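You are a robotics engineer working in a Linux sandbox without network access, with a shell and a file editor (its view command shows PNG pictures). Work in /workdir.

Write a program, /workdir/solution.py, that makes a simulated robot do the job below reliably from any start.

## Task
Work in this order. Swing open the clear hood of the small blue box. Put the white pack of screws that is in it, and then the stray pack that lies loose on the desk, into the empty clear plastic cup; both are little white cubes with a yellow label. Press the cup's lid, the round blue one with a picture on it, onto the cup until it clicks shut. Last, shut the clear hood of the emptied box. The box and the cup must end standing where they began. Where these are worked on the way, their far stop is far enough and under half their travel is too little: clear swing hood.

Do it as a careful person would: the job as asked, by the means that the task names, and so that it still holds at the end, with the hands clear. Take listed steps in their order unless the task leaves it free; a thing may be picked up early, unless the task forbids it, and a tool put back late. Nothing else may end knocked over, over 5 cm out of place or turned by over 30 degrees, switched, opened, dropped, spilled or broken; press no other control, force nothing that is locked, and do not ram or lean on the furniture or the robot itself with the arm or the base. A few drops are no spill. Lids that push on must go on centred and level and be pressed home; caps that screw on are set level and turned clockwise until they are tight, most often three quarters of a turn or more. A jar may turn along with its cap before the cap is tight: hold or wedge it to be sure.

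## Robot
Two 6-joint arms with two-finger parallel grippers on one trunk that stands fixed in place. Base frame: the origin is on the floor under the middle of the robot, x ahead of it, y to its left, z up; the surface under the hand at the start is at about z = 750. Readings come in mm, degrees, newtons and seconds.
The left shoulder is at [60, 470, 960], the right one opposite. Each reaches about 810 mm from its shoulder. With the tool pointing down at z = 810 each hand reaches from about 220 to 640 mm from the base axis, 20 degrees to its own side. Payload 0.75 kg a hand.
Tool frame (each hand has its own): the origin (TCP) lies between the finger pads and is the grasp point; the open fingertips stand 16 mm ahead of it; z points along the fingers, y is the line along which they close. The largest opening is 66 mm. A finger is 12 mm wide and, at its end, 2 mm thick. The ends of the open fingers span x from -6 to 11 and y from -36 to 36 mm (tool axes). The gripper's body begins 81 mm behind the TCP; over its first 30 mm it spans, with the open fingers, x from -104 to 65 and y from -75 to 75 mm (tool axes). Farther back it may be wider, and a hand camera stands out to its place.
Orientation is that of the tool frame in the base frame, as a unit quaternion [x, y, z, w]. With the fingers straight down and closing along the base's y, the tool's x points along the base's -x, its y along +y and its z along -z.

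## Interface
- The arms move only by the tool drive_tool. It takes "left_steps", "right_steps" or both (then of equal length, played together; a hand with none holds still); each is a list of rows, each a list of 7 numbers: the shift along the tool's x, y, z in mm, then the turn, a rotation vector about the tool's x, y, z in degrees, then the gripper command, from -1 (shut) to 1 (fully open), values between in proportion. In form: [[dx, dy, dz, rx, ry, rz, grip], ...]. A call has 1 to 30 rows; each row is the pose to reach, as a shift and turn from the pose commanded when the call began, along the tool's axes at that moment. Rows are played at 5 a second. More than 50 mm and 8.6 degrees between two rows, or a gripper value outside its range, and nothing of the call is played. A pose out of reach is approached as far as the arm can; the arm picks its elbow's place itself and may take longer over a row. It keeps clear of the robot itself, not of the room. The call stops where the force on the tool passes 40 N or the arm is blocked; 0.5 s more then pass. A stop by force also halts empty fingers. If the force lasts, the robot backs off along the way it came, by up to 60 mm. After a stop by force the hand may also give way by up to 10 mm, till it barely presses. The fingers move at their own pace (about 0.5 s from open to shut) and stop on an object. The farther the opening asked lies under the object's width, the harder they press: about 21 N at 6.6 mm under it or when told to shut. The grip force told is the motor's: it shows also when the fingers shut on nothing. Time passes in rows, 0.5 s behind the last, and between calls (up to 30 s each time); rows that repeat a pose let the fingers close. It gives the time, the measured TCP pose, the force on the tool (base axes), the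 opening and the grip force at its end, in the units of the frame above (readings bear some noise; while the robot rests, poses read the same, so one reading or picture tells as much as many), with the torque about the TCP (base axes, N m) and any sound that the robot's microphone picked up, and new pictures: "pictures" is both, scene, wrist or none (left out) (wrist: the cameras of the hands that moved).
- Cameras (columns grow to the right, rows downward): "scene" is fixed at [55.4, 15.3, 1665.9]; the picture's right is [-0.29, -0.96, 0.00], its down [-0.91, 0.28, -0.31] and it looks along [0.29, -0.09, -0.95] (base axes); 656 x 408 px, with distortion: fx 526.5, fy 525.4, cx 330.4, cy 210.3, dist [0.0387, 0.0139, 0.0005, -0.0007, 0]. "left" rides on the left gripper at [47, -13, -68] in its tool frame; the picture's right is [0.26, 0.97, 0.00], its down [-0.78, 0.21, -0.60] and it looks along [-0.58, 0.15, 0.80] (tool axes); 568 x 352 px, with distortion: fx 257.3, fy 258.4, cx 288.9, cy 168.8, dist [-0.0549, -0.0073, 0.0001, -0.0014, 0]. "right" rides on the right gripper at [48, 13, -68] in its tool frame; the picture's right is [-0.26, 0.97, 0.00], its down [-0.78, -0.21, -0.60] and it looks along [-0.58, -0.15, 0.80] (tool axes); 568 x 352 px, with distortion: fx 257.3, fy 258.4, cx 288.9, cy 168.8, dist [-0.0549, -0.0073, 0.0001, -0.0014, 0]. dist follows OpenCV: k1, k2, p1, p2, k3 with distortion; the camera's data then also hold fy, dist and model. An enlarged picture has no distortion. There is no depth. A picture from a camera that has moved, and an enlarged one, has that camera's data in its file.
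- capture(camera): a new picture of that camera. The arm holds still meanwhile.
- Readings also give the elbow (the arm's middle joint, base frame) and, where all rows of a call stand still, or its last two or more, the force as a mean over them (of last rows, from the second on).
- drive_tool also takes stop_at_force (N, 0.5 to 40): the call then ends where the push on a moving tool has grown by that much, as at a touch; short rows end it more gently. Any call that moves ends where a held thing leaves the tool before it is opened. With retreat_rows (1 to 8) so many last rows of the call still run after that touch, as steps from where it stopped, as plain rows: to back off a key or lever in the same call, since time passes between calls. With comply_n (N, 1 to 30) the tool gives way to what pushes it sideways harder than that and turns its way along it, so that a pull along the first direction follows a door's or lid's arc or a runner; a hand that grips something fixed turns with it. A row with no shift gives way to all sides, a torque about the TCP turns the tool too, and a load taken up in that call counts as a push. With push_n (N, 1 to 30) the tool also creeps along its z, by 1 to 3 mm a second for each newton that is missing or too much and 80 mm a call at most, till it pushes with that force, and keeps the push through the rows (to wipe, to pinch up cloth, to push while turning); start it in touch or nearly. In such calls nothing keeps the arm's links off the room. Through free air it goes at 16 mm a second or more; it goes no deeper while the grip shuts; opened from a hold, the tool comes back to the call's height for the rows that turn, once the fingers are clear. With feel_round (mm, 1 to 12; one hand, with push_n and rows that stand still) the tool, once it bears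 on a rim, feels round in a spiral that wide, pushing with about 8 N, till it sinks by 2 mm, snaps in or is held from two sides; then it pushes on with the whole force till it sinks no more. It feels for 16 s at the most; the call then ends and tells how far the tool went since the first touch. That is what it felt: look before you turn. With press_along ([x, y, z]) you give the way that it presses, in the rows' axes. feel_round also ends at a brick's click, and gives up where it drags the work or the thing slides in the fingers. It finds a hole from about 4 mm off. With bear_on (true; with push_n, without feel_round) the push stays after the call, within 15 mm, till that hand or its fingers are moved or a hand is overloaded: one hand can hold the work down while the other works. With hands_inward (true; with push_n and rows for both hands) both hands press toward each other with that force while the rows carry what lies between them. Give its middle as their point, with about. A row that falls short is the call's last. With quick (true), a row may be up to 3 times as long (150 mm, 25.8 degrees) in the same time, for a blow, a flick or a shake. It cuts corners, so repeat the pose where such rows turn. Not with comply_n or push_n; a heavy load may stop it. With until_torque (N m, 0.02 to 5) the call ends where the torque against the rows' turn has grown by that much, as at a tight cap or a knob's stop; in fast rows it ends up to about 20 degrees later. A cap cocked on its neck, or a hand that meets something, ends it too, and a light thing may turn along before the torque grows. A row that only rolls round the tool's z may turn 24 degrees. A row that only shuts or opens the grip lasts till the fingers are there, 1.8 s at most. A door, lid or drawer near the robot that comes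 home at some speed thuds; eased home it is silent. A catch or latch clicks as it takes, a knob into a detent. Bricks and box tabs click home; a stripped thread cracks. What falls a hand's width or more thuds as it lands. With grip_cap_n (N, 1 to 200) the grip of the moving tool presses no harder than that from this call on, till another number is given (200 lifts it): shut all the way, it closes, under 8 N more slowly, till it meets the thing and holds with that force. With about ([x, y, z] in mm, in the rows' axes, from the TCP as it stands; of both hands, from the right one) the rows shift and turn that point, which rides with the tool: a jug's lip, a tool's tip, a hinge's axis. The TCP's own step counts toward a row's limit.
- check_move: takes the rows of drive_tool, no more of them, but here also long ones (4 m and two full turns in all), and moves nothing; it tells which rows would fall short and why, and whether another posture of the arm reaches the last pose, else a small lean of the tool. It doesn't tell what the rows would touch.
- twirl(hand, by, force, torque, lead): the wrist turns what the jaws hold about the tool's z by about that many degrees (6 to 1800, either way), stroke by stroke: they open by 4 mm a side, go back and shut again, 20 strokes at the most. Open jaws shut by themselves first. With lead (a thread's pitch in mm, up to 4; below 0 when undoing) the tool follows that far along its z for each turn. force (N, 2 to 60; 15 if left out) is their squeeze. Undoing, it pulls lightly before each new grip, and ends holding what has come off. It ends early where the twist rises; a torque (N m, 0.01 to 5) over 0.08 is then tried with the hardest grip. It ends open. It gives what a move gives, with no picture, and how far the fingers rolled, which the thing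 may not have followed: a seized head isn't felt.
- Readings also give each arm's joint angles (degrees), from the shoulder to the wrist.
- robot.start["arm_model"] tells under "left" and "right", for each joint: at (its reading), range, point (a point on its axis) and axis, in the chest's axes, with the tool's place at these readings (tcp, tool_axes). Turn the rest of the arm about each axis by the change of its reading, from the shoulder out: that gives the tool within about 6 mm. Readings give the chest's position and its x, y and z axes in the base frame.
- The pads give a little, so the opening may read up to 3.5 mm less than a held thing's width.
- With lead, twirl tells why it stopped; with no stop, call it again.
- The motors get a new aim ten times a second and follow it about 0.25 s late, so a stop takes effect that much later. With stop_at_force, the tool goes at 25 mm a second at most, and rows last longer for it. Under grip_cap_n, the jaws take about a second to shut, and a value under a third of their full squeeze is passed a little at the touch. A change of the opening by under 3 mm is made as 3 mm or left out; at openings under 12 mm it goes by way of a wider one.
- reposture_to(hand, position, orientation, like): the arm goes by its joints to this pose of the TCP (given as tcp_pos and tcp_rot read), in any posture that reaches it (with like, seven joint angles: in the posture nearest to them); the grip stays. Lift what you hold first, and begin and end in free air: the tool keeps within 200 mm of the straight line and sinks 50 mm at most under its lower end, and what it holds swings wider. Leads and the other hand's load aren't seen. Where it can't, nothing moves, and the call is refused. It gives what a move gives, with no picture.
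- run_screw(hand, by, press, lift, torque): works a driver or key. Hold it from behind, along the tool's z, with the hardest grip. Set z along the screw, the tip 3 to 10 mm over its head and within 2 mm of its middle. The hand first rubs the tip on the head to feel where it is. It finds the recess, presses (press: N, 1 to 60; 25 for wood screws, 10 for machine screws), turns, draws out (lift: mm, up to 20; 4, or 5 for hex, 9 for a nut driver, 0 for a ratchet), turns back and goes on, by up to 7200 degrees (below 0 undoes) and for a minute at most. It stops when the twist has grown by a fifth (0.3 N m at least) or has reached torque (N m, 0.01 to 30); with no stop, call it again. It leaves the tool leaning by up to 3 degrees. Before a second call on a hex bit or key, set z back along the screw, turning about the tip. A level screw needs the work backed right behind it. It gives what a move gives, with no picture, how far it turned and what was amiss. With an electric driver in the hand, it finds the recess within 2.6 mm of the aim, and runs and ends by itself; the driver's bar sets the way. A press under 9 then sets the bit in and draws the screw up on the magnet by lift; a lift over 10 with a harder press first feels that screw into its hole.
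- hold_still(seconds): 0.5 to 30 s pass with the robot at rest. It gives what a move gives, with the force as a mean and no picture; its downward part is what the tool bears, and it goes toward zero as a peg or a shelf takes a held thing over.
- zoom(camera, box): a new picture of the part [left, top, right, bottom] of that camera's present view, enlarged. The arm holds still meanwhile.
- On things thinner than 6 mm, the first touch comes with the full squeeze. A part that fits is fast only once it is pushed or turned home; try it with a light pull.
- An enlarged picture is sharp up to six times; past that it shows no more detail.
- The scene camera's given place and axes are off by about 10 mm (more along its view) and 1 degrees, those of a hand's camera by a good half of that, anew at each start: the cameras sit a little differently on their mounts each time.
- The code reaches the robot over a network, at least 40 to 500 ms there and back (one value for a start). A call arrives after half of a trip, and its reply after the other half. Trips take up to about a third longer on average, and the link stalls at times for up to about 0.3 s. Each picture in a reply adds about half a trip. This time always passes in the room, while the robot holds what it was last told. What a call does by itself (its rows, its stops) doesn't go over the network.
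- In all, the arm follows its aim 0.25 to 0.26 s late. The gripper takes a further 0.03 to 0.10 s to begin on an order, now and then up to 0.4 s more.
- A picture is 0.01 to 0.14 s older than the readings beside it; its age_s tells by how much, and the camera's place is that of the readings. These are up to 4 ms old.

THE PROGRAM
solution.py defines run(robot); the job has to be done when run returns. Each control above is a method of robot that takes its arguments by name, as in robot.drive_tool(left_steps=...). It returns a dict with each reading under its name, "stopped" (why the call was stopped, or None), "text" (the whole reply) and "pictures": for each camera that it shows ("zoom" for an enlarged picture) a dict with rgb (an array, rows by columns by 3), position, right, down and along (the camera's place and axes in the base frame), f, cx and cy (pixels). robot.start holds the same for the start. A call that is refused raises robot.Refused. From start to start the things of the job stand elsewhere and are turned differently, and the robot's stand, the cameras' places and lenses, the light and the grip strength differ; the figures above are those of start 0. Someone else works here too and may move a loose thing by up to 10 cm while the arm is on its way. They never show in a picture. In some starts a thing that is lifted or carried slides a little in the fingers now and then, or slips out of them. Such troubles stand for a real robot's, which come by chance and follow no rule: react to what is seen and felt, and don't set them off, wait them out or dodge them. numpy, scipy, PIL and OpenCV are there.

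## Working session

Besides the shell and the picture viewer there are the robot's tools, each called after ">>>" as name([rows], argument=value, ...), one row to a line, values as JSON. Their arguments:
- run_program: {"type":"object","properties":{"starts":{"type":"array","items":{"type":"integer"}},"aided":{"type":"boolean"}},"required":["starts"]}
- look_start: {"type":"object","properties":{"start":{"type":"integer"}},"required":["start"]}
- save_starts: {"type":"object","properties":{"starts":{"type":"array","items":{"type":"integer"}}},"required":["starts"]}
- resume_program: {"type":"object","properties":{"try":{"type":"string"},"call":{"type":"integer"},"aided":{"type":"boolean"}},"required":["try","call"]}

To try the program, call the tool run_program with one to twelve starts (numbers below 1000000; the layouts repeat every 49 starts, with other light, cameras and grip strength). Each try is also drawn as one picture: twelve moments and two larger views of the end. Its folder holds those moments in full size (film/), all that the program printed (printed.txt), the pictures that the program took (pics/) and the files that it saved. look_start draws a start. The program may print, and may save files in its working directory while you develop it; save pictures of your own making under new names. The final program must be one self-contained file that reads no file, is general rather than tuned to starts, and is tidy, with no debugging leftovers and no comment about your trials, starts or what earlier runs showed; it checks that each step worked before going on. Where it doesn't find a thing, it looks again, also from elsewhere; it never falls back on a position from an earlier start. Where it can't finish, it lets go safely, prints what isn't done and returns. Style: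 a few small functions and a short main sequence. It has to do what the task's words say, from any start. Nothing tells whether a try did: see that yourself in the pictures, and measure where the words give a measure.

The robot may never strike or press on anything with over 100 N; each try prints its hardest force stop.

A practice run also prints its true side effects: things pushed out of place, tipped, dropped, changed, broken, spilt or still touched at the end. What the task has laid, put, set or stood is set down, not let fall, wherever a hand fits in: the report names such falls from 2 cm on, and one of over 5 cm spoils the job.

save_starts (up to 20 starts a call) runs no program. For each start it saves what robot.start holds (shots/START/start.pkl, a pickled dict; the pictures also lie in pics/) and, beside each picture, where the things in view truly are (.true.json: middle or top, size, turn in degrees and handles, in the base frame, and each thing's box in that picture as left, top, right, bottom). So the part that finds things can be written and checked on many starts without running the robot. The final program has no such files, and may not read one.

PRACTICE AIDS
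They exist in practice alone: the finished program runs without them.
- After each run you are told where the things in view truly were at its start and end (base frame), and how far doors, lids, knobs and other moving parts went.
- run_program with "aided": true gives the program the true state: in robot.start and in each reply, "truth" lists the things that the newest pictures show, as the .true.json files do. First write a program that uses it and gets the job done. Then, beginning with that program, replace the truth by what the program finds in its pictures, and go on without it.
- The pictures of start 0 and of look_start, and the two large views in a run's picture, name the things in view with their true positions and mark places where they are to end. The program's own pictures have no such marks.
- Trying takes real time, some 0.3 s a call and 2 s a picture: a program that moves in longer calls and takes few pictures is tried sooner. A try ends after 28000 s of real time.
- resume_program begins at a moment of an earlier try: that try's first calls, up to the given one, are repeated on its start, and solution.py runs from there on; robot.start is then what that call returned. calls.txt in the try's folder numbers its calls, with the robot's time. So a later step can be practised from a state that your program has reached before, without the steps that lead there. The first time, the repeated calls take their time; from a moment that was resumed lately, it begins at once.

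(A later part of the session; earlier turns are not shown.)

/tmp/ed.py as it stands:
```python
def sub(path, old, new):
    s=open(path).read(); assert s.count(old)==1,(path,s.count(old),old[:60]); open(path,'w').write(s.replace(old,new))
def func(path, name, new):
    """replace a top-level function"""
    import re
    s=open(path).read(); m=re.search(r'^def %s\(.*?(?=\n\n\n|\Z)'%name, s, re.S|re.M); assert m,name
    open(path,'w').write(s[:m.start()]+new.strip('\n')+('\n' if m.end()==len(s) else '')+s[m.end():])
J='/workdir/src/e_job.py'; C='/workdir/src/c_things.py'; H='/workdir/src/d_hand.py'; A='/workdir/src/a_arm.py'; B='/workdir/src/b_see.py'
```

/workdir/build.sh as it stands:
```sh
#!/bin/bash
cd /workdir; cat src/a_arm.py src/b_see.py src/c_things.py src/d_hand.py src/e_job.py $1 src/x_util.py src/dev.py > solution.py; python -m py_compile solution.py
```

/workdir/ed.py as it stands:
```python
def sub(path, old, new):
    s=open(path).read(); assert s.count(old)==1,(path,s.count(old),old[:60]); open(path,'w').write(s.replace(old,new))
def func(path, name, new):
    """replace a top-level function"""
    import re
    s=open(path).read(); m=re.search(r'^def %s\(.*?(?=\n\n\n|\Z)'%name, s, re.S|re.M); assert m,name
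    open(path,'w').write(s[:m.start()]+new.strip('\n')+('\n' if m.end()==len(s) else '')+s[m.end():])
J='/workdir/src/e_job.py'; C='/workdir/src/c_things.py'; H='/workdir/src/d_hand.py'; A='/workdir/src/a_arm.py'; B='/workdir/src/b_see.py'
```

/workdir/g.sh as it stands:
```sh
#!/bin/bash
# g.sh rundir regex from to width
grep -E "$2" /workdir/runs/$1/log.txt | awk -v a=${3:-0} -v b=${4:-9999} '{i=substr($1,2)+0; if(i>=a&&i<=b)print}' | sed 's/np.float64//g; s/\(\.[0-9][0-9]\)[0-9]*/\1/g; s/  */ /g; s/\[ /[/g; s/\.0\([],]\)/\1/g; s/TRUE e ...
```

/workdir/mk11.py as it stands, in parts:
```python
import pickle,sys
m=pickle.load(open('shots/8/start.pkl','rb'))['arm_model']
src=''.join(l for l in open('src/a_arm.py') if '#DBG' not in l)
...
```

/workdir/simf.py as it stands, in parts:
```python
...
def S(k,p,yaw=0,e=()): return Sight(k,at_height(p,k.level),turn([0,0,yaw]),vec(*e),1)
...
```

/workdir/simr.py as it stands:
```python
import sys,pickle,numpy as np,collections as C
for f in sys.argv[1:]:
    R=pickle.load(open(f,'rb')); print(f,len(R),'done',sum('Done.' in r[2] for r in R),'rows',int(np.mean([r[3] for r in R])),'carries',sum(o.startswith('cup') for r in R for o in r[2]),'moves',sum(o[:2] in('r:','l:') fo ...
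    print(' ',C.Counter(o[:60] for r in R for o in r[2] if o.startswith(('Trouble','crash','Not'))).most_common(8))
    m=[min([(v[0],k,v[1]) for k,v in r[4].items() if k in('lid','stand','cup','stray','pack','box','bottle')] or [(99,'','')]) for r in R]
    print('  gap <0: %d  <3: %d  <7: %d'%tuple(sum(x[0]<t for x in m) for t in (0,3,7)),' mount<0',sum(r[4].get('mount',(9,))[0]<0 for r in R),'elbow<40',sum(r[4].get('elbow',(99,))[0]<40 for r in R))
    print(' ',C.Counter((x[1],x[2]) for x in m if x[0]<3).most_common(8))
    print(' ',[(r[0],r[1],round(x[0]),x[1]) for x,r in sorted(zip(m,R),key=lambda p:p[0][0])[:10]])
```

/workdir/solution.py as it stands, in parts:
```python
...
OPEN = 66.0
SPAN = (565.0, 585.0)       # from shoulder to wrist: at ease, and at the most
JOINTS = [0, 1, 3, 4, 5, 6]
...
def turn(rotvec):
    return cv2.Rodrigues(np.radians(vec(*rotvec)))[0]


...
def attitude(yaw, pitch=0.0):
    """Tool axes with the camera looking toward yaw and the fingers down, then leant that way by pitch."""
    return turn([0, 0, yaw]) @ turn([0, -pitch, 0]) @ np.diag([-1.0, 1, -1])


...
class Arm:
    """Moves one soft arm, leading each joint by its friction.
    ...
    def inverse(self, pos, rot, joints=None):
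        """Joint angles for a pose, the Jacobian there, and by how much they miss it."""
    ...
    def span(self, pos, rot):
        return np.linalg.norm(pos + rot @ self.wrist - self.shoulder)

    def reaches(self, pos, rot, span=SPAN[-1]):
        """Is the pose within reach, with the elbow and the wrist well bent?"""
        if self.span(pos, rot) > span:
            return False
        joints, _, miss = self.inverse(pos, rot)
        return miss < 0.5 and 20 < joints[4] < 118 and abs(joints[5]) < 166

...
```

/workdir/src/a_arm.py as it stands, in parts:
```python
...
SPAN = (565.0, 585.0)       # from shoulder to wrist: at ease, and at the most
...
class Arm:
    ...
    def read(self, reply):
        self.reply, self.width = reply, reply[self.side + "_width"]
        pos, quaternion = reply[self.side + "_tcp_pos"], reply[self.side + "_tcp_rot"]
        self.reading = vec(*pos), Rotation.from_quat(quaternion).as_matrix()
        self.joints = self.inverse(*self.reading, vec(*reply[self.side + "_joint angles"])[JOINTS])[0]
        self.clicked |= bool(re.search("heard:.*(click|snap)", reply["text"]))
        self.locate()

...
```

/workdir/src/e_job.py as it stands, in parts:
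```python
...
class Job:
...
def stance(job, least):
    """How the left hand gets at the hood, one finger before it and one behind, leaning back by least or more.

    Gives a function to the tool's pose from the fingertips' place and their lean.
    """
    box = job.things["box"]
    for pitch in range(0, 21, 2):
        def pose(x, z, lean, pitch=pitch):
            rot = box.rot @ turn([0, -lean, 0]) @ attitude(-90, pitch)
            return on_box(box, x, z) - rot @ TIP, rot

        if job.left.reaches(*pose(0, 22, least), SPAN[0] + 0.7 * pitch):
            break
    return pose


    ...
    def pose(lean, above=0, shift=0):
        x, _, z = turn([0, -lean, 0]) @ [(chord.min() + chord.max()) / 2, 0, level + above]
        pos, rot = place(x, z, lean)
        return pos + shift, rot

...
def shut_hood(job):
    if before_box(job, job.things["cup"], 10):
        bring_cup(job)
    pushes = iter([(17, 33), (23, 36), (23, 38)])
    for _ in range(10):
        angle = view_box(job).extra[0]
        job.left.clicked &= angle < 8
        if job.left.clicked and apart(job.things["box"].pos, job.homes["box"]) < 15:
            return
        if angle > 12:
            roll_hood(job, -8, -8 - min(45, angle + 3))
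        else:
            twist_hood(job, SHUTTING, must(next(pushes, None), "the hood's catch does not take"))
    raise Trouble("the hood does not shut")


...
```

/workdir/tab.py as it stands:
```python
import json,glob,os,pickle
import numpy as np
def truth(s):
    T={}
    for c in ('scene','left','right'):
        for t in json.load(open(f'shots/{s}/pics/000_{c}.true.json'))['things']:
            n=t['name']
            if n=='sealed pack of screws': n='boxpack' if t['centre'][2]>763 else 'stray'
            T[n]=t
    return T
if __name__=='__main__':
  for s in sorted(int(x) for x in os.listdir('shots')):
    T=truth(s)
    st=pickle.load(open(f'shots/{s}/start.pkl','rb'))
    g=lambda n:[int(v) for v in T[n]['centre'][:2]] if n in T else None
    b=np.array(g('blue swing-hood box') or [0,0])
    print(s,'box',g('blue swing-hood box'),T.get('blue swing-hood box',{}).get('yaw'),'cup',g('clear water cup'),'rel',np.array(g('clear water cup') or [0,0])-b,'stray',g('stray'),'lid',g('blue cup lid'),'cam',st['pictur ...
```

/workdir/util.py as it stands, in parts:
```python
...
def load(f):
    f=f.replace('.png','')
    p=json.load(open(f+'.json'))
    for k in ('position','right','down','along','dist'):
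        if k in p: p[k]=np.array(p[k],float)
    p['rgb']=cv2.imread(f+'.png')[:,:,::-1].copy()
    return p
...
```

```bash
cd /workdir && ./g.sh 067_start1353 "left (move|swing)|twist|roll|touch|STOP|TROUBLE|sight box|SOUND" 200 330 190 | head -110
```

```text
[208] left swing [269.2 269.2 1010. ] err [-2.4 1.5 -0.7] low 1010.0
[209] left swing [418.8 125.7 954.3] err [1.1 2.5 -4.9] low 954.26
[210] left move [418.8 125.7 954.3] err [1.8 1. -4.2] [0.9 -0. -0.2] F [6.6 -9. 0.4] w 66.0
[211] left sight box [483.1 40.3 757.6] [0.9 1.7 -1.3] [70.9] 0.62
[212] left swing [432.1 61.2 930. ] err [0.5 4.5 -5. ] low 930.0
[213] left move [432.1 61.2 883.6] err [3.5 1. -1.8] [0.8 -0.5 -0. ] F [1.5 -2.5 5.9] w 66.0
[214] left sight box [484.4 39.6 757.3] [0.7 0.3 -1.7] [72.2] 0.54
[215] left move [468. 36.7 872.6] err [2.4 4.2 -3.8] [0.8 -0.3 0.2] F [-14.5 19.1 0. ] w 0.0
[216] left move [472.3 36.6 841.9] err [-0.2 4.3 -4.6] [0.4 0.6 0.2] F [-11.5 13.3 6.3] w 0.0
[217] roll -53 [6.6 3.2 -7.1] [9.7 -12.8 -1.7] [('hood', 23.3, [503, 38, 788])]
[218] left move [442.9 37.4 828.8] err [0.8 5.6 -14.3] [1.8 0.5 0.2] F [10.6 -15.2 -8.3] w 0.0
[219] left move [443.8 43. 885. ] err [0. 0.6 -11. ] [1.2 0.1 -0.4] F [1.9 0.3 -9.1] w 0.0
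[220] left move [433.7 60.8 883.6] err [-0.3 0.6 -9.6] [1.2 -0. -0.4] F [12.2 -19.4 -4.8] w 66.0
[221] left sight box [497.2 38. 758.1] [0.6 1.1 -0.7] [24.7] 0.56
[222] left move [479.8 36. 877.5] err [1.6 3. -2.7] [0.7 -0.3 -0. ] F [-6.5 7.5 3.8] w 0.0
[223] left move [484.1 36. 846.8] err [2.2 3. -3.3] [0.5 -0.3 0. ] F [0.1 -0.2 6.1] w 0.0
[224] roll -35.75 [8.2 0.7 4.3] [10.1 -12.5 6.1] [('hood', 5.8, [503, 37, 788])]
[225] left move [462. 36.2 842.1] err [3.5 -0.4 -1.2] [-0.2 -0.9 -0.3] F [4.8 -3.9 -3.6] w 0.0
[226] left move [465.4 35.8 885. ] err [-0.9 0. -8.7] [0.8 -0.1 -0.3] F [1. -0.5 -9.4] w 0.0
[227] left move [445.9 58.5 883.6] err [0.3 1.5 -7.4] [1.4 0.2 -0.5] F [13.2 -16.7 -5.3] w 65.7
[228] left sight box [490.6 37.4 758.4] [0.8 5.5 0.6] [10.7] 0.64
[229] left move [463.5 34.4 874.9] err [1.7 -0.4 0.9] [0.2 -0.9 -0.7] F [-16.4 19.5 -1.5] w 59.8
[230] left move [479. 34.6 827.4] err [2.8 -0.7 -0.4] [0.2 -0.6 -0. ] F [-11.4 13.1 3.5] w 59.8
[231] touch 18.0 [0.7 1.2 -0.6] 62.0 [-3.1 2.3 13.3]
[232] STOPPED stopped in row 12 (left hand): the force on the tool passed its limit at 40 N (the readings are from after the stop); the commanded pose is now the measured one
[232] TROUBLE the left arm was stopped: stopped in row 12 (left hand): the force on the tool passed its limit at 40 N (the readings are from after the stop); the commanded pose is now the me
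[233] STOPPED stopped in row 3 (left hand): the held thing left the tool; the commanded pose is now the measured one
[234] left move [494.1 31.1 880.2] err [0.9 -0.2 1.4] [-0. -0.4 -0.3] F [22.2 -25. -3.8] w 60.8
[235] left move [473.8 56. 930. ] err [-1.5 0.1 1.1] [-0.2 -0.1 -0.2] F [17.9 -21.3 -0.2] w 66.0
[236] left swing [264.7 264.5 1010. ] err [-1.4 0.1 6.4] low 941.56
[237] left swing [260. 440. 1040.] err [-0.9 0.3 2. ] low 1020.74
[238] left move [260. 440. 1040.] err [-1.1 2.2 1.9] [-1.1 -0.8 0.2] F [-1.3 0.1 -1.6] w 66.0
[248] left swing [279.8 280.8 1010. ] err [1.3 -0.9 3.8] low 1010.0
[249] left swing [446. 137.7 954.3] err [0.8 -1.5 4.1] low 954.26
[250] left move [446. 137.7 954.3] err [-0.8 -2.2 1.9] [-0.5 0. -0.1] F [2.5 -2.5 5.6] w 66.0
[251] left sight box [520.4 39.5 759.8] [0.7 0.5 0.1] [16.6] 0.58
[252] left swing [468.7 59.6 930. ] err [-2.8 1.5 -1.3] low 930.0
[253] left move [468.7 59.6 883.6] err [-0.9 -0.1 0.8] [0.1 -0.2 -0.2] F [2.2 -2.3 6.9] w 66.0
[254] left sight box [518.5 38.3 758.2] [0.7 5.6 -0.1] [11.3] 0.58
[255] left move [467.5 59.1 930. ] err [-0.7 0.8 -5.4] [0.7 0.3 0. ] F [1.9 -0.5 -8.4] w 66.0
[256] left swing [264.2 264.1 1010. ] err [-0.8 -0.9 5.5] low 934.85
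[257] left swing [260. 440. 1040.] err [-0.9 -1. 1.8] low 1020.0
[258] left move [260. 440. 1040.] err [-0.5 2. -0.5] [-0.5 -0.1 0.1] F [-9. -1. -8.] w 66.0
[266] left swing [276.2 276.8 1010. ] err [2.7 -0.9 2.8] low 1010.0
[267] left swing [441.5 129.1 954.3] err [-0.4 -1. 2. ] low 954.26
[268] left move [441.5 129.1 954.3] err [-0.7 -2.6 1.4] [0. -0.3 -0.2] F [1.5 -2.5 6.5] w 66.0
[269] left sight box [519.7 38.5 759.2] [0.7 0.1 0. ] [16.7] 0.56
[270] left swing [467.3 58. 930. ] err [-1.2 1.1 -1. ] low 930.0
[271] left move [467.3 58. 883.6] err [-0.4 -0.9 1.3] [0.2 -0.1 -0.3] F [2.1 -2.3 4.7] w 66.0
[272] left sight box [517.4 37.2 758.3] [0.7 5.6 -0.5] [11.4] 0.58
[273] left move [489.7 36. 875.1] err [-2.3 -1.1 -0.6] [-0. -0.1 -0.4] F [-17.3 16.7 -0.9] w 59.8
[274] left move [505.1 35.8 827.5] err [1.2 -1.8 0.9] [-0.5 -0.3 -0.3] F [-16.4 15.8 3.2] w 59.8
[275] touch 18.0 [-0.9 -0.9 1. ] 61.4 [15.7 -17.2 16.2]
[277] STOPPED stopped in row 2 (left hand): the force on the tool passed its limit at 40 N (the readings are from after the stop); the commanded pose is now the measured one
[280] left move [496.2 37.9 871.3] err [-3. 1.5 -10.2] [1.1 0.9 0.3] F [19.2 -20.3 -4.5] w 66.0
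[281] left move [467.8 43.8 883.6] err [-0.1 1. -3.1] [0.2 0.1 -0.2] F [15.6 -19.7 -4.3] w 66.0
[282] left sight box [514.1 36.7 758.2] [0.3 4.5 0.1] [23.4] 0.59
[283] left move [496.8 35.7 877.7] err [-2.2 -0.8 -0.4] [0.1 -0.2 0.6] F [-14.4 15.6 2.5] w 0.0
[284] left move [501.2 35.7 847. ] err [-1.5 0.8 -1.5] [-0.1 0.6 0.5] F [1.9 -2.6 5.6] w 0.0
[285] roll -34.41 [2.9 -1.3 -1.5] [15.4 -18.8 -4.4] [('hood', 5.6, [525, 38, 788])]
[286] left move [479.9 35.7 842.9] err [-0.6 -1.1 -1. ] [0.3 0.1 -0.3] F [15.8 -16.9 -7.5] w 0.0
[287] left move [479.3 34.6 885. ] err [0.9 -3.1 2.5] [-0.2 -0.3 0.1] F [0.3 -0.5 -8.6] w 0.0
[288] left move [462.7 56.6 883.6] err [0.1 -2.1 2.3] [-0.4 -0.6 -0.1] F [14.8 -18.1 -5.4] w 66.0
[289] left sight box [517.9 36.2 759.4] [0.3 0.6 -0.6] [2.7] 0.61
[290] left move [490.4 35.7 876. ] err [-0.8 1.3 -3.6] [0.1 0.2 0. ] F [-10.1 9.4 1.6] w 60.1
[291] left move [505.8 35.5 828.5] err [-0.3 -0.9 0.8] [0.1 0.3 0. ] F [-16.1 16.6 3. ] w 60.1
[292] touch 18.0 [-0.8 -0.3 -0.1] 61.1 [14.1 -13.8 16.3]
[294] STOPPED stopped in row 2 (left hand): the force on the tool passed its limit at 40 N (the readings are from after the stop); the commanded pose is now the measured one
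[297] left move [495.8 36.8 872.2] err [1.2 3.3 -2.2] [0.2 -0. -0.1] F [20. -20. -4.6] w 66.0
[298] left move [467.7 43.7 883.6] err [-0.7 1.6 -2.7] [0.2 0.2 0.1] F [16.3 -20.2 -4.7] w 66.0
[299] left sight box [516.9 36.3 758.3] [0.2 4. -0.6] [17.7] 0.6
[300] left move [499.7 35.5 877.6] err [0.6 0.3 -2.5] [-0.3 0.1 0.1] F [-13.6 15.3 1.8] w 0.0
[301] left move [504. 35.4 846.9] err [0.3 -1. 0.8] [-0.4 0.1 -0.1] F [0. -1.4 6. ] w 0.0
[302] roll -28.67 [4.2 -1.9 2.3] [15.7 -18.3 -1.5] [('hood', 5.3, [525, 38, 788])]
[303] left move [486.9 35.6 845.4] err [-1.5 0.8 -2.2] [-0. 0.1 0.3] F [16.3 -18. -7.1] w 0.0
[304] left move [485.4 36.4 885. ] err [-2.8 2.7 -3.6] [0.5 0.4 0.2] F [1.1 -1. -8.8] w 0.0
[305] left move [465.8 56.8 883.6] err [-0.1 0.6 -2.5] [0.5 -0. -0. ] F [13.3 -16.5 -5.7] w 66.0
[306] left sight box [516.4 36.9 759.3] [0.5 0.7 -0.8] [3.] 0.6
[307] left move [488.9 36.3 875.6] err [-2.9 -3.2 -0.2] [0.1 -0. -0.3] F [-12.1 12.5 0.7] w 60.1
[308] left move [504.3 36.1 828. ] err [0.6 0.9 1.7] [-0.4 -0.1 -0.3] F [-14.7 13.6 4.2] w 60.1
[309] touch 18.0 [-0. 0.5 0.2] 61.4 [-8.5 9.4 12.6]
[311] twist 18.0 23.0 [3.4 9. -0.7] 62.0 [-15.7 20.7 28.2] [('hood', 15.9, [526, 37, 788])]
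[312] twist 21.0 25.5 [2.8 8.8 -0.3] 62.3 [12.4 -9.6 19.8] [('hood', 13, [526, 37, 788])]
[313] twist 24.0 28.0 [2.3 8.7 -0.4] 62.3 [12.3 -10.3 20.7] [('hood', 9.9, [526, 37, 788])]
[314] twist 27.0 30.5 [1.9 8.4 -0.1] 62.3 [12.3 -11.7 23. ] [('hood', 6.8, [526, 38, 788])]
[315] twist 30.0 33.0 [1.6 8.2 -0.7] 62.6 [9.6 -10.9 25.9] [('hood', 4.3, [526, 38, 788])]
[316] twist 33.0 35.5 [0.8 7.7 -1.4] 63.5 [7.9 -11.6 27.2] [('hood', 1.5, [526, 38, 788])]
[317] SOUND heard: click
[317] twist 36.0 38.0 [0. 7.5 -0.8] 61.7 [7.6 -12. 30. ] [('hood', -0, [526, 38, 788])]
[318] STOPPED stopped in row 4 (left hand): the held thing left the tool; the commanded pose is now the measured one
[320] left move [469. 35.1 862.1] err [1.2 0.7 -0. ] [0. -0.2 -0.1] F [13.9 -16. -6.6] w 65.7
[321] left move [467.8 43.9 883.6] err [-0.4 0.4 -0.5] [-0.4 0.3 0.2] F [-13.7 17.9 -1. ] w 65.7
[322] left sight box [524. 35.7 759. ] [0.3 0.2 -0.9] [-1.] 0.63
[323] left move [467.5 44.3 930. ] err [0.1 0.4 1.5] [-0.1 0.2 -0.2] F [0.7 -1.4 -8.1] w 65.7
[324] left swing [260.7 260.6 1010. ] err [-0.3 2.5 6.8] low 941.16
[325] left swing [260. 440. 1040.] err [-1.8 0.3 3.1] low 1020.76
[326] left move [260. 440. 1040.] err [-1.2 2.1 -1.5] [-0.9 0.1 -0. ] F [-0.8 -0.1 6.3] w 65.7
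```

```bash
cd /workdir && sed -n 1,40p simf.py; cat > /tmp/q.py <<'E'
import pickle,sys,glob,json,collections
import numpy as np
sys.path.insert(0,'/workdir')
import solution as S
class R: pass
r=R(); r.start=pickle.load(open('shots/8/start.pkl','rb'))
h=S.Arm(r,'left')
print('wrist',h.wrist,'shoulder',h.shoulder)
for bx,by in [(518,25),(518,75),(568,175),(568,125),(468,25),(518,125)]:
  for lean in (8,18,30):
    out=[]
    for pitch in range(0,33,4):
        rot=S.turn([0,-lean,0])@S.attitude(-90,pitch)
        pos=np.array([bx,by,758+30+22.])-rot@S.TIP
        j,J,m=h.inverse(pos,rot)
        out.append('%d:%3.0f/%2.0f%s'%(pitch,h.span(pos,rot),j[2],'*' if h.reaches(pos,rot,565+.7*pitch) else ' '))
    print(bx,by,lean,' '.join(out))
E
python /tmp/q.py; grep -h "sight box" -m1 runs/0[56]*/log.txt >/dev/null; for d in runs/05[2-9]*_start* runs/06*_start*; do [ -f $d/log.txt ] && grep -c "passed its limit" $d/log.txt | grep -v "^0" | sed "s|^|$d |"; done
```

```text
"""Kinematic dry run of the whole job with true positions: reach, wrist singularity, clearances."""
import sys,os,pickle,time,traceback
from tab import truth
def log(*a): pass
def TRUTH(*a): return ''
def STATE(*a): return []
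def LOOK(*a): pass
for f in ('a_arm','b_see','c_things','d_hand','e_job'): exec(open(f'/workdir/{os.environ.get("SRC","src")}/{f}.py').read())
np.set_printoptions(precision=0,suppress=True)
FRICTION={1:np.zeros(6),-1:np.zeros(6)}; STIFFNESS=1e9
class Rb:
    class Refused(Exception): pass
    def __init__(s,n):
        s.start=pickle.load(open(f'shots/{n}/start.pkl','rb')); s.r={k:v for k,v in s.start.items() if k.startswith(('left_','right_'))}
        s.arms={a:Arm(s,a) for a in ('left','right')}; s.notes={}; s.rows=0; s.heard=''
    def note(s,k,v):
        fr=[f.name for f in traceback.extract_stack() if f.name not in ('note','drive_tool','send','follow','move','<module>','run','attempt','<lambda>','one','wrap')]
        if v<s.notes.get(k,(1e9,))[0]: s.notes[k]=(v,'/'.join(fr[-3:]))
    def drive_tool(s,left_steps=None,right_steps=None,**k):
        side='left' if left_steps else 'right'; rows=np.array(left_steps or right_steps); a=s.arms[side]; p0,r0=a.pos,a.rot; pp,rr=p0,r0
        hand=getattr(s.job,side); text=s.heard; s.heard=''
        for row in rows:
            p,r=p0+r0@row[:3],r0@turn(row[3:6]); s.rows+=1
            if np.linalg.norm(p-pp)>50 or np.linalg.norm(turn_of(r@rr.T))>8.6: raise s.Refused('step')
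            pp,rr=p,r; q,_,miss=a.inverse(p,r,a.joints); s.note('jump',-np.abs(q-a.joints).max()); a.joints=q
            if miss>1: text+='out of reach'
            s.note('wrist',q[4]); s.note('elbow',q[2])
            w=33*(row[6]+1); pts=p+(hull(max(w,s.r[side+'_width']))+TIP)@r.T
            s.note('mount',clearance(pts,[])); pts=pts-s.E[side]; s.note('desk',pts[:,2].min()-DESK)
            for n,t in s.W.items():
                if n=='bottle':
                    d=np.maximum(apart(pts,t.pos)-np.interp(pts[:,2],(980,1050),(43,17)),pts[:,2]-1068).min(); s.note(n,d)
                elif not(hand.load and hand.load.name==n) and not(n==s.focus or {n,s.focus}<={'box','pack'} or {n,s.focus}=={'lid','stand'} or n=='cup' and s.focus=='lid' and apart(p-s.E[side],t.pos)<45): s.note(n,gap(pts,t))
        a.locate()
        w=33*(rows[-1][6]+1)
        if w==0 and 'grip_cap_n' in k: w=s.job.things[s.focus].kind.width-1
        elif w==0 and hand.load: w=s.r[side+'_width']
        s.r.update({side+'_tcp_pos':a.pos,side+'_tcp_rot':Rotation.from_matrix(a.rot).as_quat(),side+'_joint angles':np.insert(a.joints,2,0),side+'_width':w,side+'_contact_force':[0,0,0]})
        if hand.load and hand.load.name in s.W: s.W[hand.load.name]=s.W[hand.load.name]._replace(pos=a.pos+a.rot@hand.load.offset-s.E[side])
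        return {**s.r,'stopped':None,'text':text}
wrist [-2.5190000e-02  1.3000000e-03 -1.9981071e+02] shoulder [ 60.  469.9 960.1]
518 25 8 0:623/20  4:612/24  8:602/25  12:591/36  16:582/44  20:572/50* 24:563/55* 28:555/59* 32:547/62*
518 25 18 0:597/30  4:586/40  8:575/48  12:565/54* 16:555/58* 20:546/63* 24:537/66* 28:529/70* 32:522/72*
518 25 30 0:570/51  4:558/57* 8:547/62* 12:536/67* 16:526/71* 20:517/74* 24:509/77* 28:501/80  32:495/82 
518 75 8 0:588/39  4:578/46  8:568/52* 12:559/57* 16:549/61* 20:541/65* 24:532/68* 28:525/71* 32:518/74*
518 75 18 0:561/56* 4:550/61* 8:540/65* 12:531/69* 16:521/72* 20:513/76* 24:505/78* 28:498/81* 32:492/83*
518 75 30 0:531/69* 4:520/73* 8:510/77* 12:500/80* 16:491/83* 20:482/86* 24:475/88  28:468/90  32:463/92 
568 175 8 0:567/53  4:559/57* 8:552/60* 12:545/63* 16:538/66* 20:532/68* 24:526/71* 28:521/72* 32:517/74*
568 175 18 0:535/67* 4:527/70* 8:520/73* 12:512/76* 16:506/78* 20:500/80* 24:495/82* 28:491/83* 32:487/84*
568 175 30 0:500/80* 4:492/83* 8:484/85* 12:476/88* 16:470/89* 20:465/91  24:460/92  28:457/93  32:454/94*
568 125 8 0:595/33  4:586/41  8:578/46  12:570/51* 16:562/55* 20:555/59* 24:548/62* 28:542/64* 32:537/67*
568 125 18 0:565/54* 4:556/58* 8:547/62* 12:539/66* 16:531/69* 20:524/71* 24:518/74* 28:513/76* 32:508/77*
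568 125 30 0:532/69* 4:522/72* 8:513/76* 12:505/78* 16:497/81* 20:491/83* 24:485/85  28:480/86  32:477/87 
468 25 8 0:590/38  4:578/46  8:567/52* 12:556/58* 16:546/63* 20:536/67* 24:526/71* 28:517/74* 32:508/77*
468 25 18 0:566/53  4:554/59* 8:543/64* 12:532/69* 16:521/73* 20:511/76* 24:501/80* 28:493/82* 32:485/85*
468 25 30 0:541/65* 4:528/70* 8:516/74* 12:505/78* 16:494/82* 20:484/85* 24:475/88  28:466/91  32:459/93 
518 125 8 0:555/58* 4:546/63* 8:537/66* 12:528/70* 16:520/73* 20:512/76* 24:505/78* 28:498/81* 32:492/83*
518 125 18 0:527/70* 4:517/74* 8:508/77* 12:499/80* 16:490/83* 20:483/86* 24:476/88* 28:470/90* 32:465/91*
518 125 30 0:495/82* 4:485/85* 8:475/88* 12:466/91* 16:458/93  20:450/95  24:444/97  28:438/99  32:434/100 
runs/052_start1154 1
runs/052_start1165 2
runs/053_start1210 1
runs/055_start1211 2
runs/055_start1213 1
runs/067_start1353 4
```

```bash
cd /workdir && cat > /tmp/e.py <<'E'
exec(open('/workdir/ed.py').read())
sub(J,"""        if job.left.reaches(*pose(0, 22, least), SPAN[0] + 0.7 * pitch):
            break
""","""        pos, rot = pose(0, 22, least)
        if all(job.left.reaches(pos + spot - box.pos, rot, SPAN[0] - 10 + pitch) for spot in spots):
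            break
""")
sub(J,"""    box = job.things["box"]
    for pitch in range(0, 21, 2):""","""    box = job.things["box"]
    spots = box.pos, job.homes.get("box", box.pos)      # the arm has to be at ease also when the box is slid home
    for pitch in range(0, 21, 2):""")
sub(J,"[(17, 33), (23, 36), (23, 38)]","[(17, 33), (20, 36), (23, 38)]")
E
python /tmp/e.py && ./build.sh
export OMP_NUM_THREADS=1; timeout 560 python simf.py v/new.pkl 0 2 >/tmp/simf.out 2>&1; python simr.py v/new.pkl | tail -25
```

```text
v/new.pkl 96 done 96 rows 1492 carries 81 moves 109
  [('Trouble: there is no way to the stray', 1)]
  gap <0: 2  <3: 3  <7: 4  mount<0 0 elbow<40 13
  [(('cup', 'put_in_cup/unbox/draw_out'), 2), (('cup', 'sd/set_down/travel'), 1)]
  [(10, 1, -2, 'cup'), (10, 0, -2, 'cup'), (33, 1, 2, 'cup'), (33, 0, 4, 'stray'), (46, 0, 7, 'cup'), (46, 1, 8, 'lid'), (37, 0, 9, 'lid'), (6, 0, 9, 'lid'), (37, 1, 10, 'lid'), (0, 0, 10, 'lid')]
```

```bash
cd /workdir && python - <<'E'
from tab import truth
import collections
D=collections.defaultdict(list)
for n in range(49):
    try:
        t=truth(n)
        k=[v for kk,v in t.items() if 'box' in kk][0] if isinstance(t,dict) else t[0]
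        D[str(k)].append(n)
    except Exception as e: print(n,repr(e)[:60])
for k,v in sorted(D.items()): print(k[:100],v)
E
```

```text
5 FileNotFoundError(2, 'No such file or directory')
{'name': 'sealed pack of screws', 'centre': [417.0, 125.0, 765.0], 'size': [26.0, 26.0, 22.0], 'yaw' [34]
{'name': 'sealed pack of screws', 'centre': [417.0, 125.0, 765.0], 'size': [26.0, 26.0, 22.0], 'yaw' [48]
{'name': 'sealed pack of screws', 'centre': [417.0, 125.0, 765.0], 'size': [26.0, 26.0, 22.0], 'yaw' [46]
{'name': 'sealed pack of screws', 'centre': [417.0, 75.0, 765.0], 'size': [26.0, 26.0, 22.0], 'yaw': [0]
{'name': 'sealed pack of screws', 'centre': [417.0, 75.0, 765.0], 'size': [26.0, 26.0, 22.0], 'yaw': [45]
{'name': 'sealed pack of screws', 'centre': [417.0, 75.0, 765.0], 'size': [26.0, 26.0, 22.0], 'yaw': [40]
{'name': 'sealed pack of screws', 'centre': [467.0, 125.0, 765.0], 'size': [26.0, 26.0, 22.0], 'yaw' [39]
{'name': 'sealed pack of screws', 'centre': [467.0, 125.0, 765.0], 'size': [26.0, 26.0, 22.0], 'yaw' [32]
{'name': 'sealed pack of screws', 'centre': [467.0, 125.0, 765.0], 'size': [26.0, 26.0, 22.0], 'yaw' [6, 31]
{'name': 'sealed pack of screws', 'centre': [467.0, 25.0, 765.0], 'size': [26.0, 26.0, 22.0], 'yaw': [10]
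{'name': 'sealed pack of screws', 'centre': [467.0, 25.0, 765.0], 'size': [26.0, 26.0, 22.0], 'yaw': [35]
{'name': 'sealed pack of screws', 'centre': [467.0, 25.0, 765.0], 'size': [26.0, 26.0, 22.0], 'yaw': [1]
{'name': 'sealed pack of screws', 'centre': [467.0, 25.0, 765.0], 'size': [26.0, 26.0, 22.0], 'yaw': [25]
{'name': 'sealed pack of screws', 'centre': [467.0, 25.0, 765.0], 'size': [26.0, 26.0, 22.0], 'yaw': [7]
{'name': 'sealed pack of screws', 'centre': [467.0, 25.0, 765.0], 'size': [26.0, 26.0, 22.0], 'yaw': [12]
{'name': 'sealed pack of screws', 'centre': [467.0, 25.0, 765.0], 'size': [26.0, 26.0, 22.0], 'yaw': [18]
{'name': 'sealed pack of screws', 'centre': [467.0, 75.0, 765.0], 'size': [26.0, 26.0, 22.0], 'yaw': [2]
{'name': 'sealed pack of screws', 'centre': [467.0, 75.0, 765.0], 'size': [26.0, 26.0, 22.0], 'yaw': [4]
{'name': 'sealed pack of screws', 'centre': [467.0, 75.0, 765.0], 'size': [26.0, 26.0, 22.0], 'yaw': [11]
{'name': 'sealed pack of screws', 'centre': [467.0, 75.0, 765.0], 'size': [26.0, 26.0, 22.0], 'yaw': [43]
{'name': 'sealed pack of screws', 'centre': [467.0, 75.0, 765.0], 'size': [26.0, 26.0, 22.0], 'yaw': [15]
{'name': 'sealed pack of screws', 'centre': [467.0, 75.0, 765.0], 'size': [26.0, 26.0, 22.0], 'yaw': [19]
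{'name': 'sealed pack of screws', 'centre': [467.0, 75.0, 765.0], 'size': [26.0, 26.0, 22.0], 'yaw': [23]
{'name': 'sealed pack of screws', 'centre': [467.0, 75.0, 765.0], 'size': [26.0, 26.0, 22.0], 'yaw': [16, 27, 28]
{'name': 'sealed pack of screws', 'centre': [517.0, 125.0, 765.0], 'size': [26.0, 26.0, 22.0], 'yaw' [33]
{'name': 'sealed pack of screws', 'centre': [517.0, 125.0, 765.0], 'size': [26.0, 26.0, 22.0], 'yaw' [8]
{'name': 'sealed pack of screws', 'centre': [517.0, 125.0, 765.0], 'size': [26.0, 26.0, 22.0], 'yaw' [26, 29, 38, 41, 47]
{'name': 'sealed pack of screws', 'centre': [517.0, 25.0, 765.0], 'size': [26.0, 26.0, 22.0], 'yaw': [30]
{'name': 'sealed pack of screws', 'centre': [517.0, 25.0, 765.0], 'size': [26.0, 26.0, 22.0], 'yaw': [21]
{'name': 'sealed pack of screws', 'centre': [517.0, 25.0, 765.0], 'size': [26.0, 26.0, 22.0], 'yaw': [14]
{'name': 'sealed pack of screws', 'centre': [517.0, 75.0, 765.0], 'size': [26.0, 26.0, 22.0], 'yaw': [22]
{'name': 'sealed pack of screws', 'centre': [517.0, 75.0, 765.0], 'size': [26.0, 26.0, 22.0], 'yaw': [42]
{'name': 'sealed pack of screws', 'centre': [517.0, 75.0, 765.0], 'size': [26.0, 26.0, 22.0], 'yaw': [13]
{'name': 'sealed pack of screws', 'centre': [517.0, 75.0, 765.0], 'size': [26.0, 26.0, 22.0], 'yaw': [9]
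{'name': 'sealed pack of screws', 'centre': [517.0, 75.0, 765.0], 'size': [26.0, 26.0, 22.0], 'yaw': [20, 24, 36, 37, 44]
{'name': 'sealed pack of screws', 'centre': [567.0, 175.0, 765.0], 'size': [26.0, 26.0, 22.0], 'yaw' [3, 17]
```

```bash
cd /workdir && export OMP_NUM_THREADS=1; cat t42.py; sed -n 40,100p simf.py; SRC=bak/src_065 python simf.py v/old.pkl 0 2 10 33 >/dev/null 2>&1; python simr.py v/old.pkl
```

```text
import sys, simf
from simf import *
old=Rb.note
def note(s,k,v):
    if k in('cup','stray','lid') and v<5:
        fr=[f for f in traceback.extract_stack() if f.name not in ('note','drive_tool','send','follow','move','swing','<module>','travel')][-1]
        key=(k,fr.name,fr.lineno)
        if v<seen.get(key,(9,))[0]: seen[key]=(round(v,1),(s.W[k].pos-s.W['box'].pos)[:2],s.arms['left'].pos-s.W['box'].pos,s.arms['right'].pos-s.W['box'].pos)
    old(s,k,v)
Rb.note=note
for a in sys.argv[1:]:
    seen={}; n,sd=map(int,a.split(',')); r=one(n,None,sd); __builtins__.print(r[:3]); [__builtins__.print('  ',k,v) for k,v in seen.items()]
        return {**s.r,'stopped':None,'text':text}
def S(k,p,yaw=0,e=()): return Sight(k,at_height(p,k.level),turn([0,0,yaw]),vec(*e),1)
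def one(n,mod=None,seed=0):
    rb=Rb(n); rng=np.random.default_rng(seed*100+n); np.random.seed(seed); N=lambda sd:vec(*rng.normal(0,sd,2),0); rb.E={k:N(7) for k in ('left','right','scene')}; T=truth(n); b=T['clear swing hood']['pivot'] if 'clear swing hood' in T else [522,75,0]
    W=rb.W={'box':S(BOX,b,0,[0]),'lid':S(LID,[b[0]+7-49,b[1]-325]),'cup':S(CUP,T['clear water cup']['centre']),'stray':S(PACK,T['stray']['centre'],(T['stray']['yaw']+45)%90-45),'bottle':S(CUP,[b[0]+66,b[1]+204]),'pack':S(BOXED,[b[0]-5,b[1]])}
    home0=W['cup'].pos
    if mod: mod(W)
    rb.focus=None; G=globals(); O={k:G[k] for k in ('Job','search','twist_hood','roll_hood','press_lid','snap','release','put_in_cup','lay_lid','carry_cup','set_down','home_in','view_box','print') if k in G}; out=[]
    class J(Job):
        def __init__(s,r): super().__init__(r); rb.job=s
    def sight(hand,thing,radius=20):
        name=next((k for k,t in rb.job.things.items() if t is thing),None) or ('cup' if thing.kind is CUP else rb.focus); rb.focus=name; t=W[name]
        t=t._replace(kind=thing.kind,pos=at_height(t.pos+rb.E[hand.side]+N(.7),thing.kind.level)); hand.seen[t.kind.name]=np.c_[np.zeros((5,6)),np.r_[t.pos,0,0]]
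        return t if apart(t.pos,thing.pos)<radius+3 else None
    Hand.sight=sight
    def se(job,v): return {k:W[k]._replace(pos=W[k].pos+rb.E['scene']+N(2),kind=job.things[k].kind if k in job.things else W[k].kind) for k in job.wanted}
    def tw(job,a,p):
        O['twist_hood'](job,a,p); W['box']=W['box']._replace(extra=vec(max(0,W['box'].extra[0]+a[0]-a[-1]))); job.left.clicked=a is SHUTTING
    def ro(job,a,b): O['roll_hood'](job,a,b); W['box']=W['box']._replace(extra=vec(np.clip(W['box'].extra[0]+b-a,3,72)))
    def pr(job): O['press_lid'](job); job.right.clicked=True
    def sn(view,model,pos,rot,*a): return Sight(None,pos,rot,(),1)
    def put(job,name): O['put_in_cup'](job,name); del W[name]
    def lay(job): W['stand']=W['lid']._replace(kind=STAND); O['lay_lid'](job); del W['lid']
    def cc(job,sp,h,r,**k):
        p=W["cup"].pos; O["carry_cup"](job,sp,h,r,**k); out.append("cup%d%s%.0f%s"%(apart(p,W["cup"].pos),h.side[0],abs(np.degrees(np.arcsin(r[2,0]))),"late" if job.left.clicked else "" if "lid" in W else "back"))
    def sd(job,hand):
        name=hand.load.name; O['set_down'](job,hand); W[name]=job.things[name]._replace(pos=job.things[name].pos-rb.E[hand.side]); out.append('%s:%s%s'%(hand.side[0],name,(W[name].pos-W['box'].pos)[:2]))
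    def hi(job,hand,name,*a): rb.focus=name; return O['home_in'](job,hand,name,*a)
    def vb(job): rb.focus='box'; return O['view_box'](job)
    G.update(Job=J,search=se,twist_hood=tw,roll_hood=ro,press_lid=pr,snap=sn,put_in_cup=put,lay_lid=lay,carry_cup=cc,set_down=sd,home_in=hi,view_box=vb,print=lambda *a:out.append(' '.join(map(str,a))))
    G['way_home']=lambda job:(job.use(job.left).park(),at_height(home0-W['cup'].pos,0))[1]
    Hand.look=lambda *a:None; G['shows_in_cup']=lambda *a:True; G['recognise']=lambda v,k,p,*a:S(k,p)
    try: run(rb)
    finally: G.update(O); del G['print']
    return n,seed,list(dict.fromkeys(out)),rb.rows,rb.notes
def f(a):
    try: return one(a[0],None,a[1])
    except Exception as e: return a[0],a[1],['crash %r'%e],0,{}
if __name__=='__main__':
    from multiprocessing import Pool
    L=[int(a) for a in sys.argv[4:]] or [s for s in range(49) if s!=5]
    with Pool(2) as p: R=p.map(f,[(n,s) for s in range(int(sys.argv[2]),int(sys.argv[3])) for n in L],1)
    pickle.dump(R,open(sys.argv[1],'wb'))
v/old.pkl 4 done 4 rows 1489 carries 4 moves 4
  []
  gap <0: 2  <3: 3  <7: 4  mount<0 0 elbow<40 0
  [(('cup', 'put_in_cup/unbox/draw_out'), 2), (('cup', 'sd/set_down/travel'), 1)]
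  [(10, 1, -2, 'cup'), (10, 0, -2, 'cup'), (33, 1, 2, 'cup'), (33, 0, 4, 'stray')]
```

```bash
cd /workdir && export OMP_NUM_THREADS=1; python t42.py 10,0 10,1 33,0 33,1 2>&1 | cut -c1-260; grep -n "def draw_out" -A26 src/e_job.py | cut -c1-140 | sed -n 1,27p >/dev/null; ./g.sh 064_start1333 "sight|left move" 60 100 170 | head -50
```

```text
(10, 0, ['l:pack[-130.   -0.]', 'Done.'])
   ('cup', 'draw_out', 427) (np.float64(-1.9), array([-165., -109.]), array([-57.,  -4.,  35.]), array([-192., -625.,  282.]))
   ('cup', 'draw_out', 428) (np.float64(-1.6), array([-165., -109.]), array([-51., -14.,  26.]), array([-192., -625.,  282.]))
   ('cup', 'draw_out', 430) (np.float64(-1.9), array([-165., -109.]), array([-28., -14.,  12.]), array([-192., -625.,  282.]))
(10, 1, ['l:pack[-130.   -0.]', 'Done.'])
   ('cup', 'draw_out', 427) (np.float64(-2.4), array([-165., -109.]), array([-49.,   1.,  35.]), array([-192., -625.,  282.]))
   ('cup', 'draw_out', 428) (np.float64(-2.4), array([-165., -109.]), array([-43.,  -9.,  26.]), array([-192., -625.,  282.]))
   ('cup', 'grip', 237) (np.float64(4.8), array([-165., -109.]), array([-20.,  -9.,  12.]), array([-192., -625.,  282.]))
   ('cup', 'draw_out', 430) (np.float64(-2.4), array([-165., -109.]), array([-20.,  -9.,  12.]), array([-192., -625.,  282.]))
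(33, 0, ['cup54r10', 'l:pack[-130. -280.]', 'cup53r10late', 'Done.'])
   ('stray', 'grip', 237) (np.float64(4.3), array([-205., -279.]), array([-141., -276.,   16.]), array([-242., -725.,  282.]))
(33, 1, ['cup61l0', 'l:pack[-129. -280.]', 'cup60l0late', 'Done.'])
   ('cup', 'set_down', 224) (np.float64(2.0), array([-151., -144.]), array([-156., -260.,  172.]), array([-242., -725.,  282.]))
   ('cup', 'set_down', 225) (np.float64(2.5), array([-151., -144.]), array([-153., -267.,   41.]), array([-242., -725.,  282.]))
   ('cup', 'grip', 237) (np.float64(4.7), array([-151., -144.]), array([-152., -271.,   16.]), array([-242., -725.,  282.]))
   ('stray', 'grip', 237) (np.float64(4.5), array([-205., -279.]), array([-152., -271.,   16.]), array([-242., -725.,  282.]))
   ('cup', 'release', 194) (np.float64(4.6), array([-151., -144.]), array([-152., -271.,   16.]), array([-242., -725.,  282.]))
[60] left move [427.5 49.9 883.6] err [-0.1 -4.8 3.4] [-0.3 -0.1 0. ] F [1.5 -2.3 6.4] w 66.0
[61] left sight box [478.7 30.6 757.4] [0.1 0.7 0.4] [1.6] 0.56
[62] left move [443.2 29.8 871.8] err [-2.7 0. -2.4] [0.5 0.3 0.2] F [-11.6 14.8 1.5] w 60.0
[63] left move [463.5 29.9 826.1] err [1.4 -3. 3.5] [-0.6 -0.6 -0.3] F [-12.5 15.6 2.8] w 60.0
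[74] left move [468.6 38.9 871.1] err [-3.1 3.1 -15.6] [1.3 1.3 0.1] F [21. -21.6 -3.6] w 66.0
[75] left move [427.8 50.7 883.6] err [-0.3 -0.9 -3.3] [-0.1 0.1 0.3] F [13.9 -19.4 -2.3] w 66.0
[76] left sight box [471.3 35.2 756.6] [-0.2 4.5 1.7] [19.3] 0.63
[77] left move [473.8 32.1 877.3] err [-0.5 1.4 2.2] [0.3 0.3 0.1] F [-14.1 18. -0.5] w 0.0
[78] left move [470.6 32. 846.5] err [-0.6 -0.9 1.8] [0.3 0.2 0. ] F [2.7 -3. 5.4] w 0.0
[80] left move [503.4 32.9 832.8] err [0.2 -0.5 -0.6] [-0.3 -0.2 -0.1] F [-18.2 20.9 1.2] w 0.0
[81] left move [503.6 32.4 885. ] err [0.1 1.2 -4.5] [0.5 0.2 0.5] F [1.2 -0.9 -8.3] w 0.0
[82] left move [488.7 51.9 930. ] err [-0.6 1.3 -4.4] [0.4 0.7 -0.1] F [18. -22.6 -1.4] w 65.5
[84] left move [420.6 53.9 883.6] err [0.2 -0. 2.1] [-0.4 -0.1 -0.1] F [1.9 -2. 5.6] w 65.5
[85] left sight box [468.3 33.6 757.3] [-0. -0.4 1. ] [69.6] 0.5
[86] left move [468.9 30.5 874.2] err [-0.5 1.3 -1.1] [0. -0.1 -0.1] F [-15.2 19.6 -0.3] w 0.0
[87] left move [465.6 30.4 843.4] err [0.3 -0.6 -2.3] [-0. -0.2 -0. ] F [2. -1.9 5.5] w 0.0
[89] left move [475.6 30.6 845.3] err [0.5 -0.9 -0.3] [-0.1 -0. -0.1] F [5.6 -7.2 -7.2] w 0.0
[90] left move [476.1 29.7 885. ] err [1.3 0.1 -3. ] [0.2 0.1 0.3] F [0.1 -0.8 -7.6] w 0.0
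[91] left move [471.8 37.3 930. ] err [0. 0.4 -3.2] [0.1 0.3 0.4] F [3.1 -3.7 -7.1] w 66.0
[93] left move [416.1 52.7 883.6] err [-0.8 -2.5 2. ] [-0.1 -0.3 -0.1] F [1.4 -2.6 5.5] w 66.0
[94] left sight box [469.8 31.1 757.8] [0.2 -0.4 1.3] [73.] 0.54
[95] left move [414.7 50.1 930. ] err [0.7 0.2 -1.3] [0.3 -0.1 0. ] F [1.2 -0.2 -7.7] w 66.0
[97] left move [354. 28.2 887.9] err [-0.1 -0.4 -0.8] [0. 0.1 -0.1] F [-0.4 -2.5 6.2] w 66.0
[98] left sight box [468.1 29.9 757.5] [-0.2 -0.8 1. ] [71.7] 0.6
[99] left move [414.2 30.4 848.9] err [-0.7 -0. -1.4] [0.5 0.1 -0.1] F [-10.3 15.1 2.8] w 66.0
[100] left sight box [466.5 32. 757.4] [0.7 0.2 1.4] [72.4] 0.59
```

```bash
cd /workdir && cat > /tmp/q.py <<'E'
import pickle,sys,glob,os
for d in sorted(glob.glob('runs/0[56]*_start*')):
    n=int(d.split('start')[1])
    if n%49!=10 or not os.path.exists(d+'/rec.pkl'): continue
    r=pickle.load(open(d+'/rec.pkl','rb')); last=None; out=[]
    for i,(n,k,x) in enumerate(r[:150]):
        c=[(t['centre'],t.get('tilt')) for t in x.get('truth') or [] if t['name']=='clear water cup']
        if c and c[0]!=last: last=c[0]; out.append((i,*last))
    print(d,out[:6])
E
python /tmp/q.py; grep -n "left grip 0 16" runs/064_start1333/log.txt | head -2
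```

```text
runs/056_start1235 [(0, [307.0, -84.0, 795.0], 0), (145, [305.0, -83.0, 795.0], 0)]
runs/063_start1284 [(0, [307.0, -84.0, 795.0], 0), (42, [307.0, -82.0, 809.0], 0), (43, [327.0, -118.0, 809.0], 1), (44, [326.0, -116.0, 796.0], 1), (45, [327.0, -116.0, 795.0], 0)]
runs/064_start1333 [(0, [307.0, -84.0, 795.0], 0), (43, [307.0, -84.0, 807.0], 0), (44, [324.0, -114.0, 810.0], 0), (45, [326.0, -113.0, 796.0], 1), (46, [326.0, -113.0, 795.0], 0), (145, [327.0, -113.0, 795.0], 0)]
123:[107] left grip 0 16 -> 25.1 16.3
```

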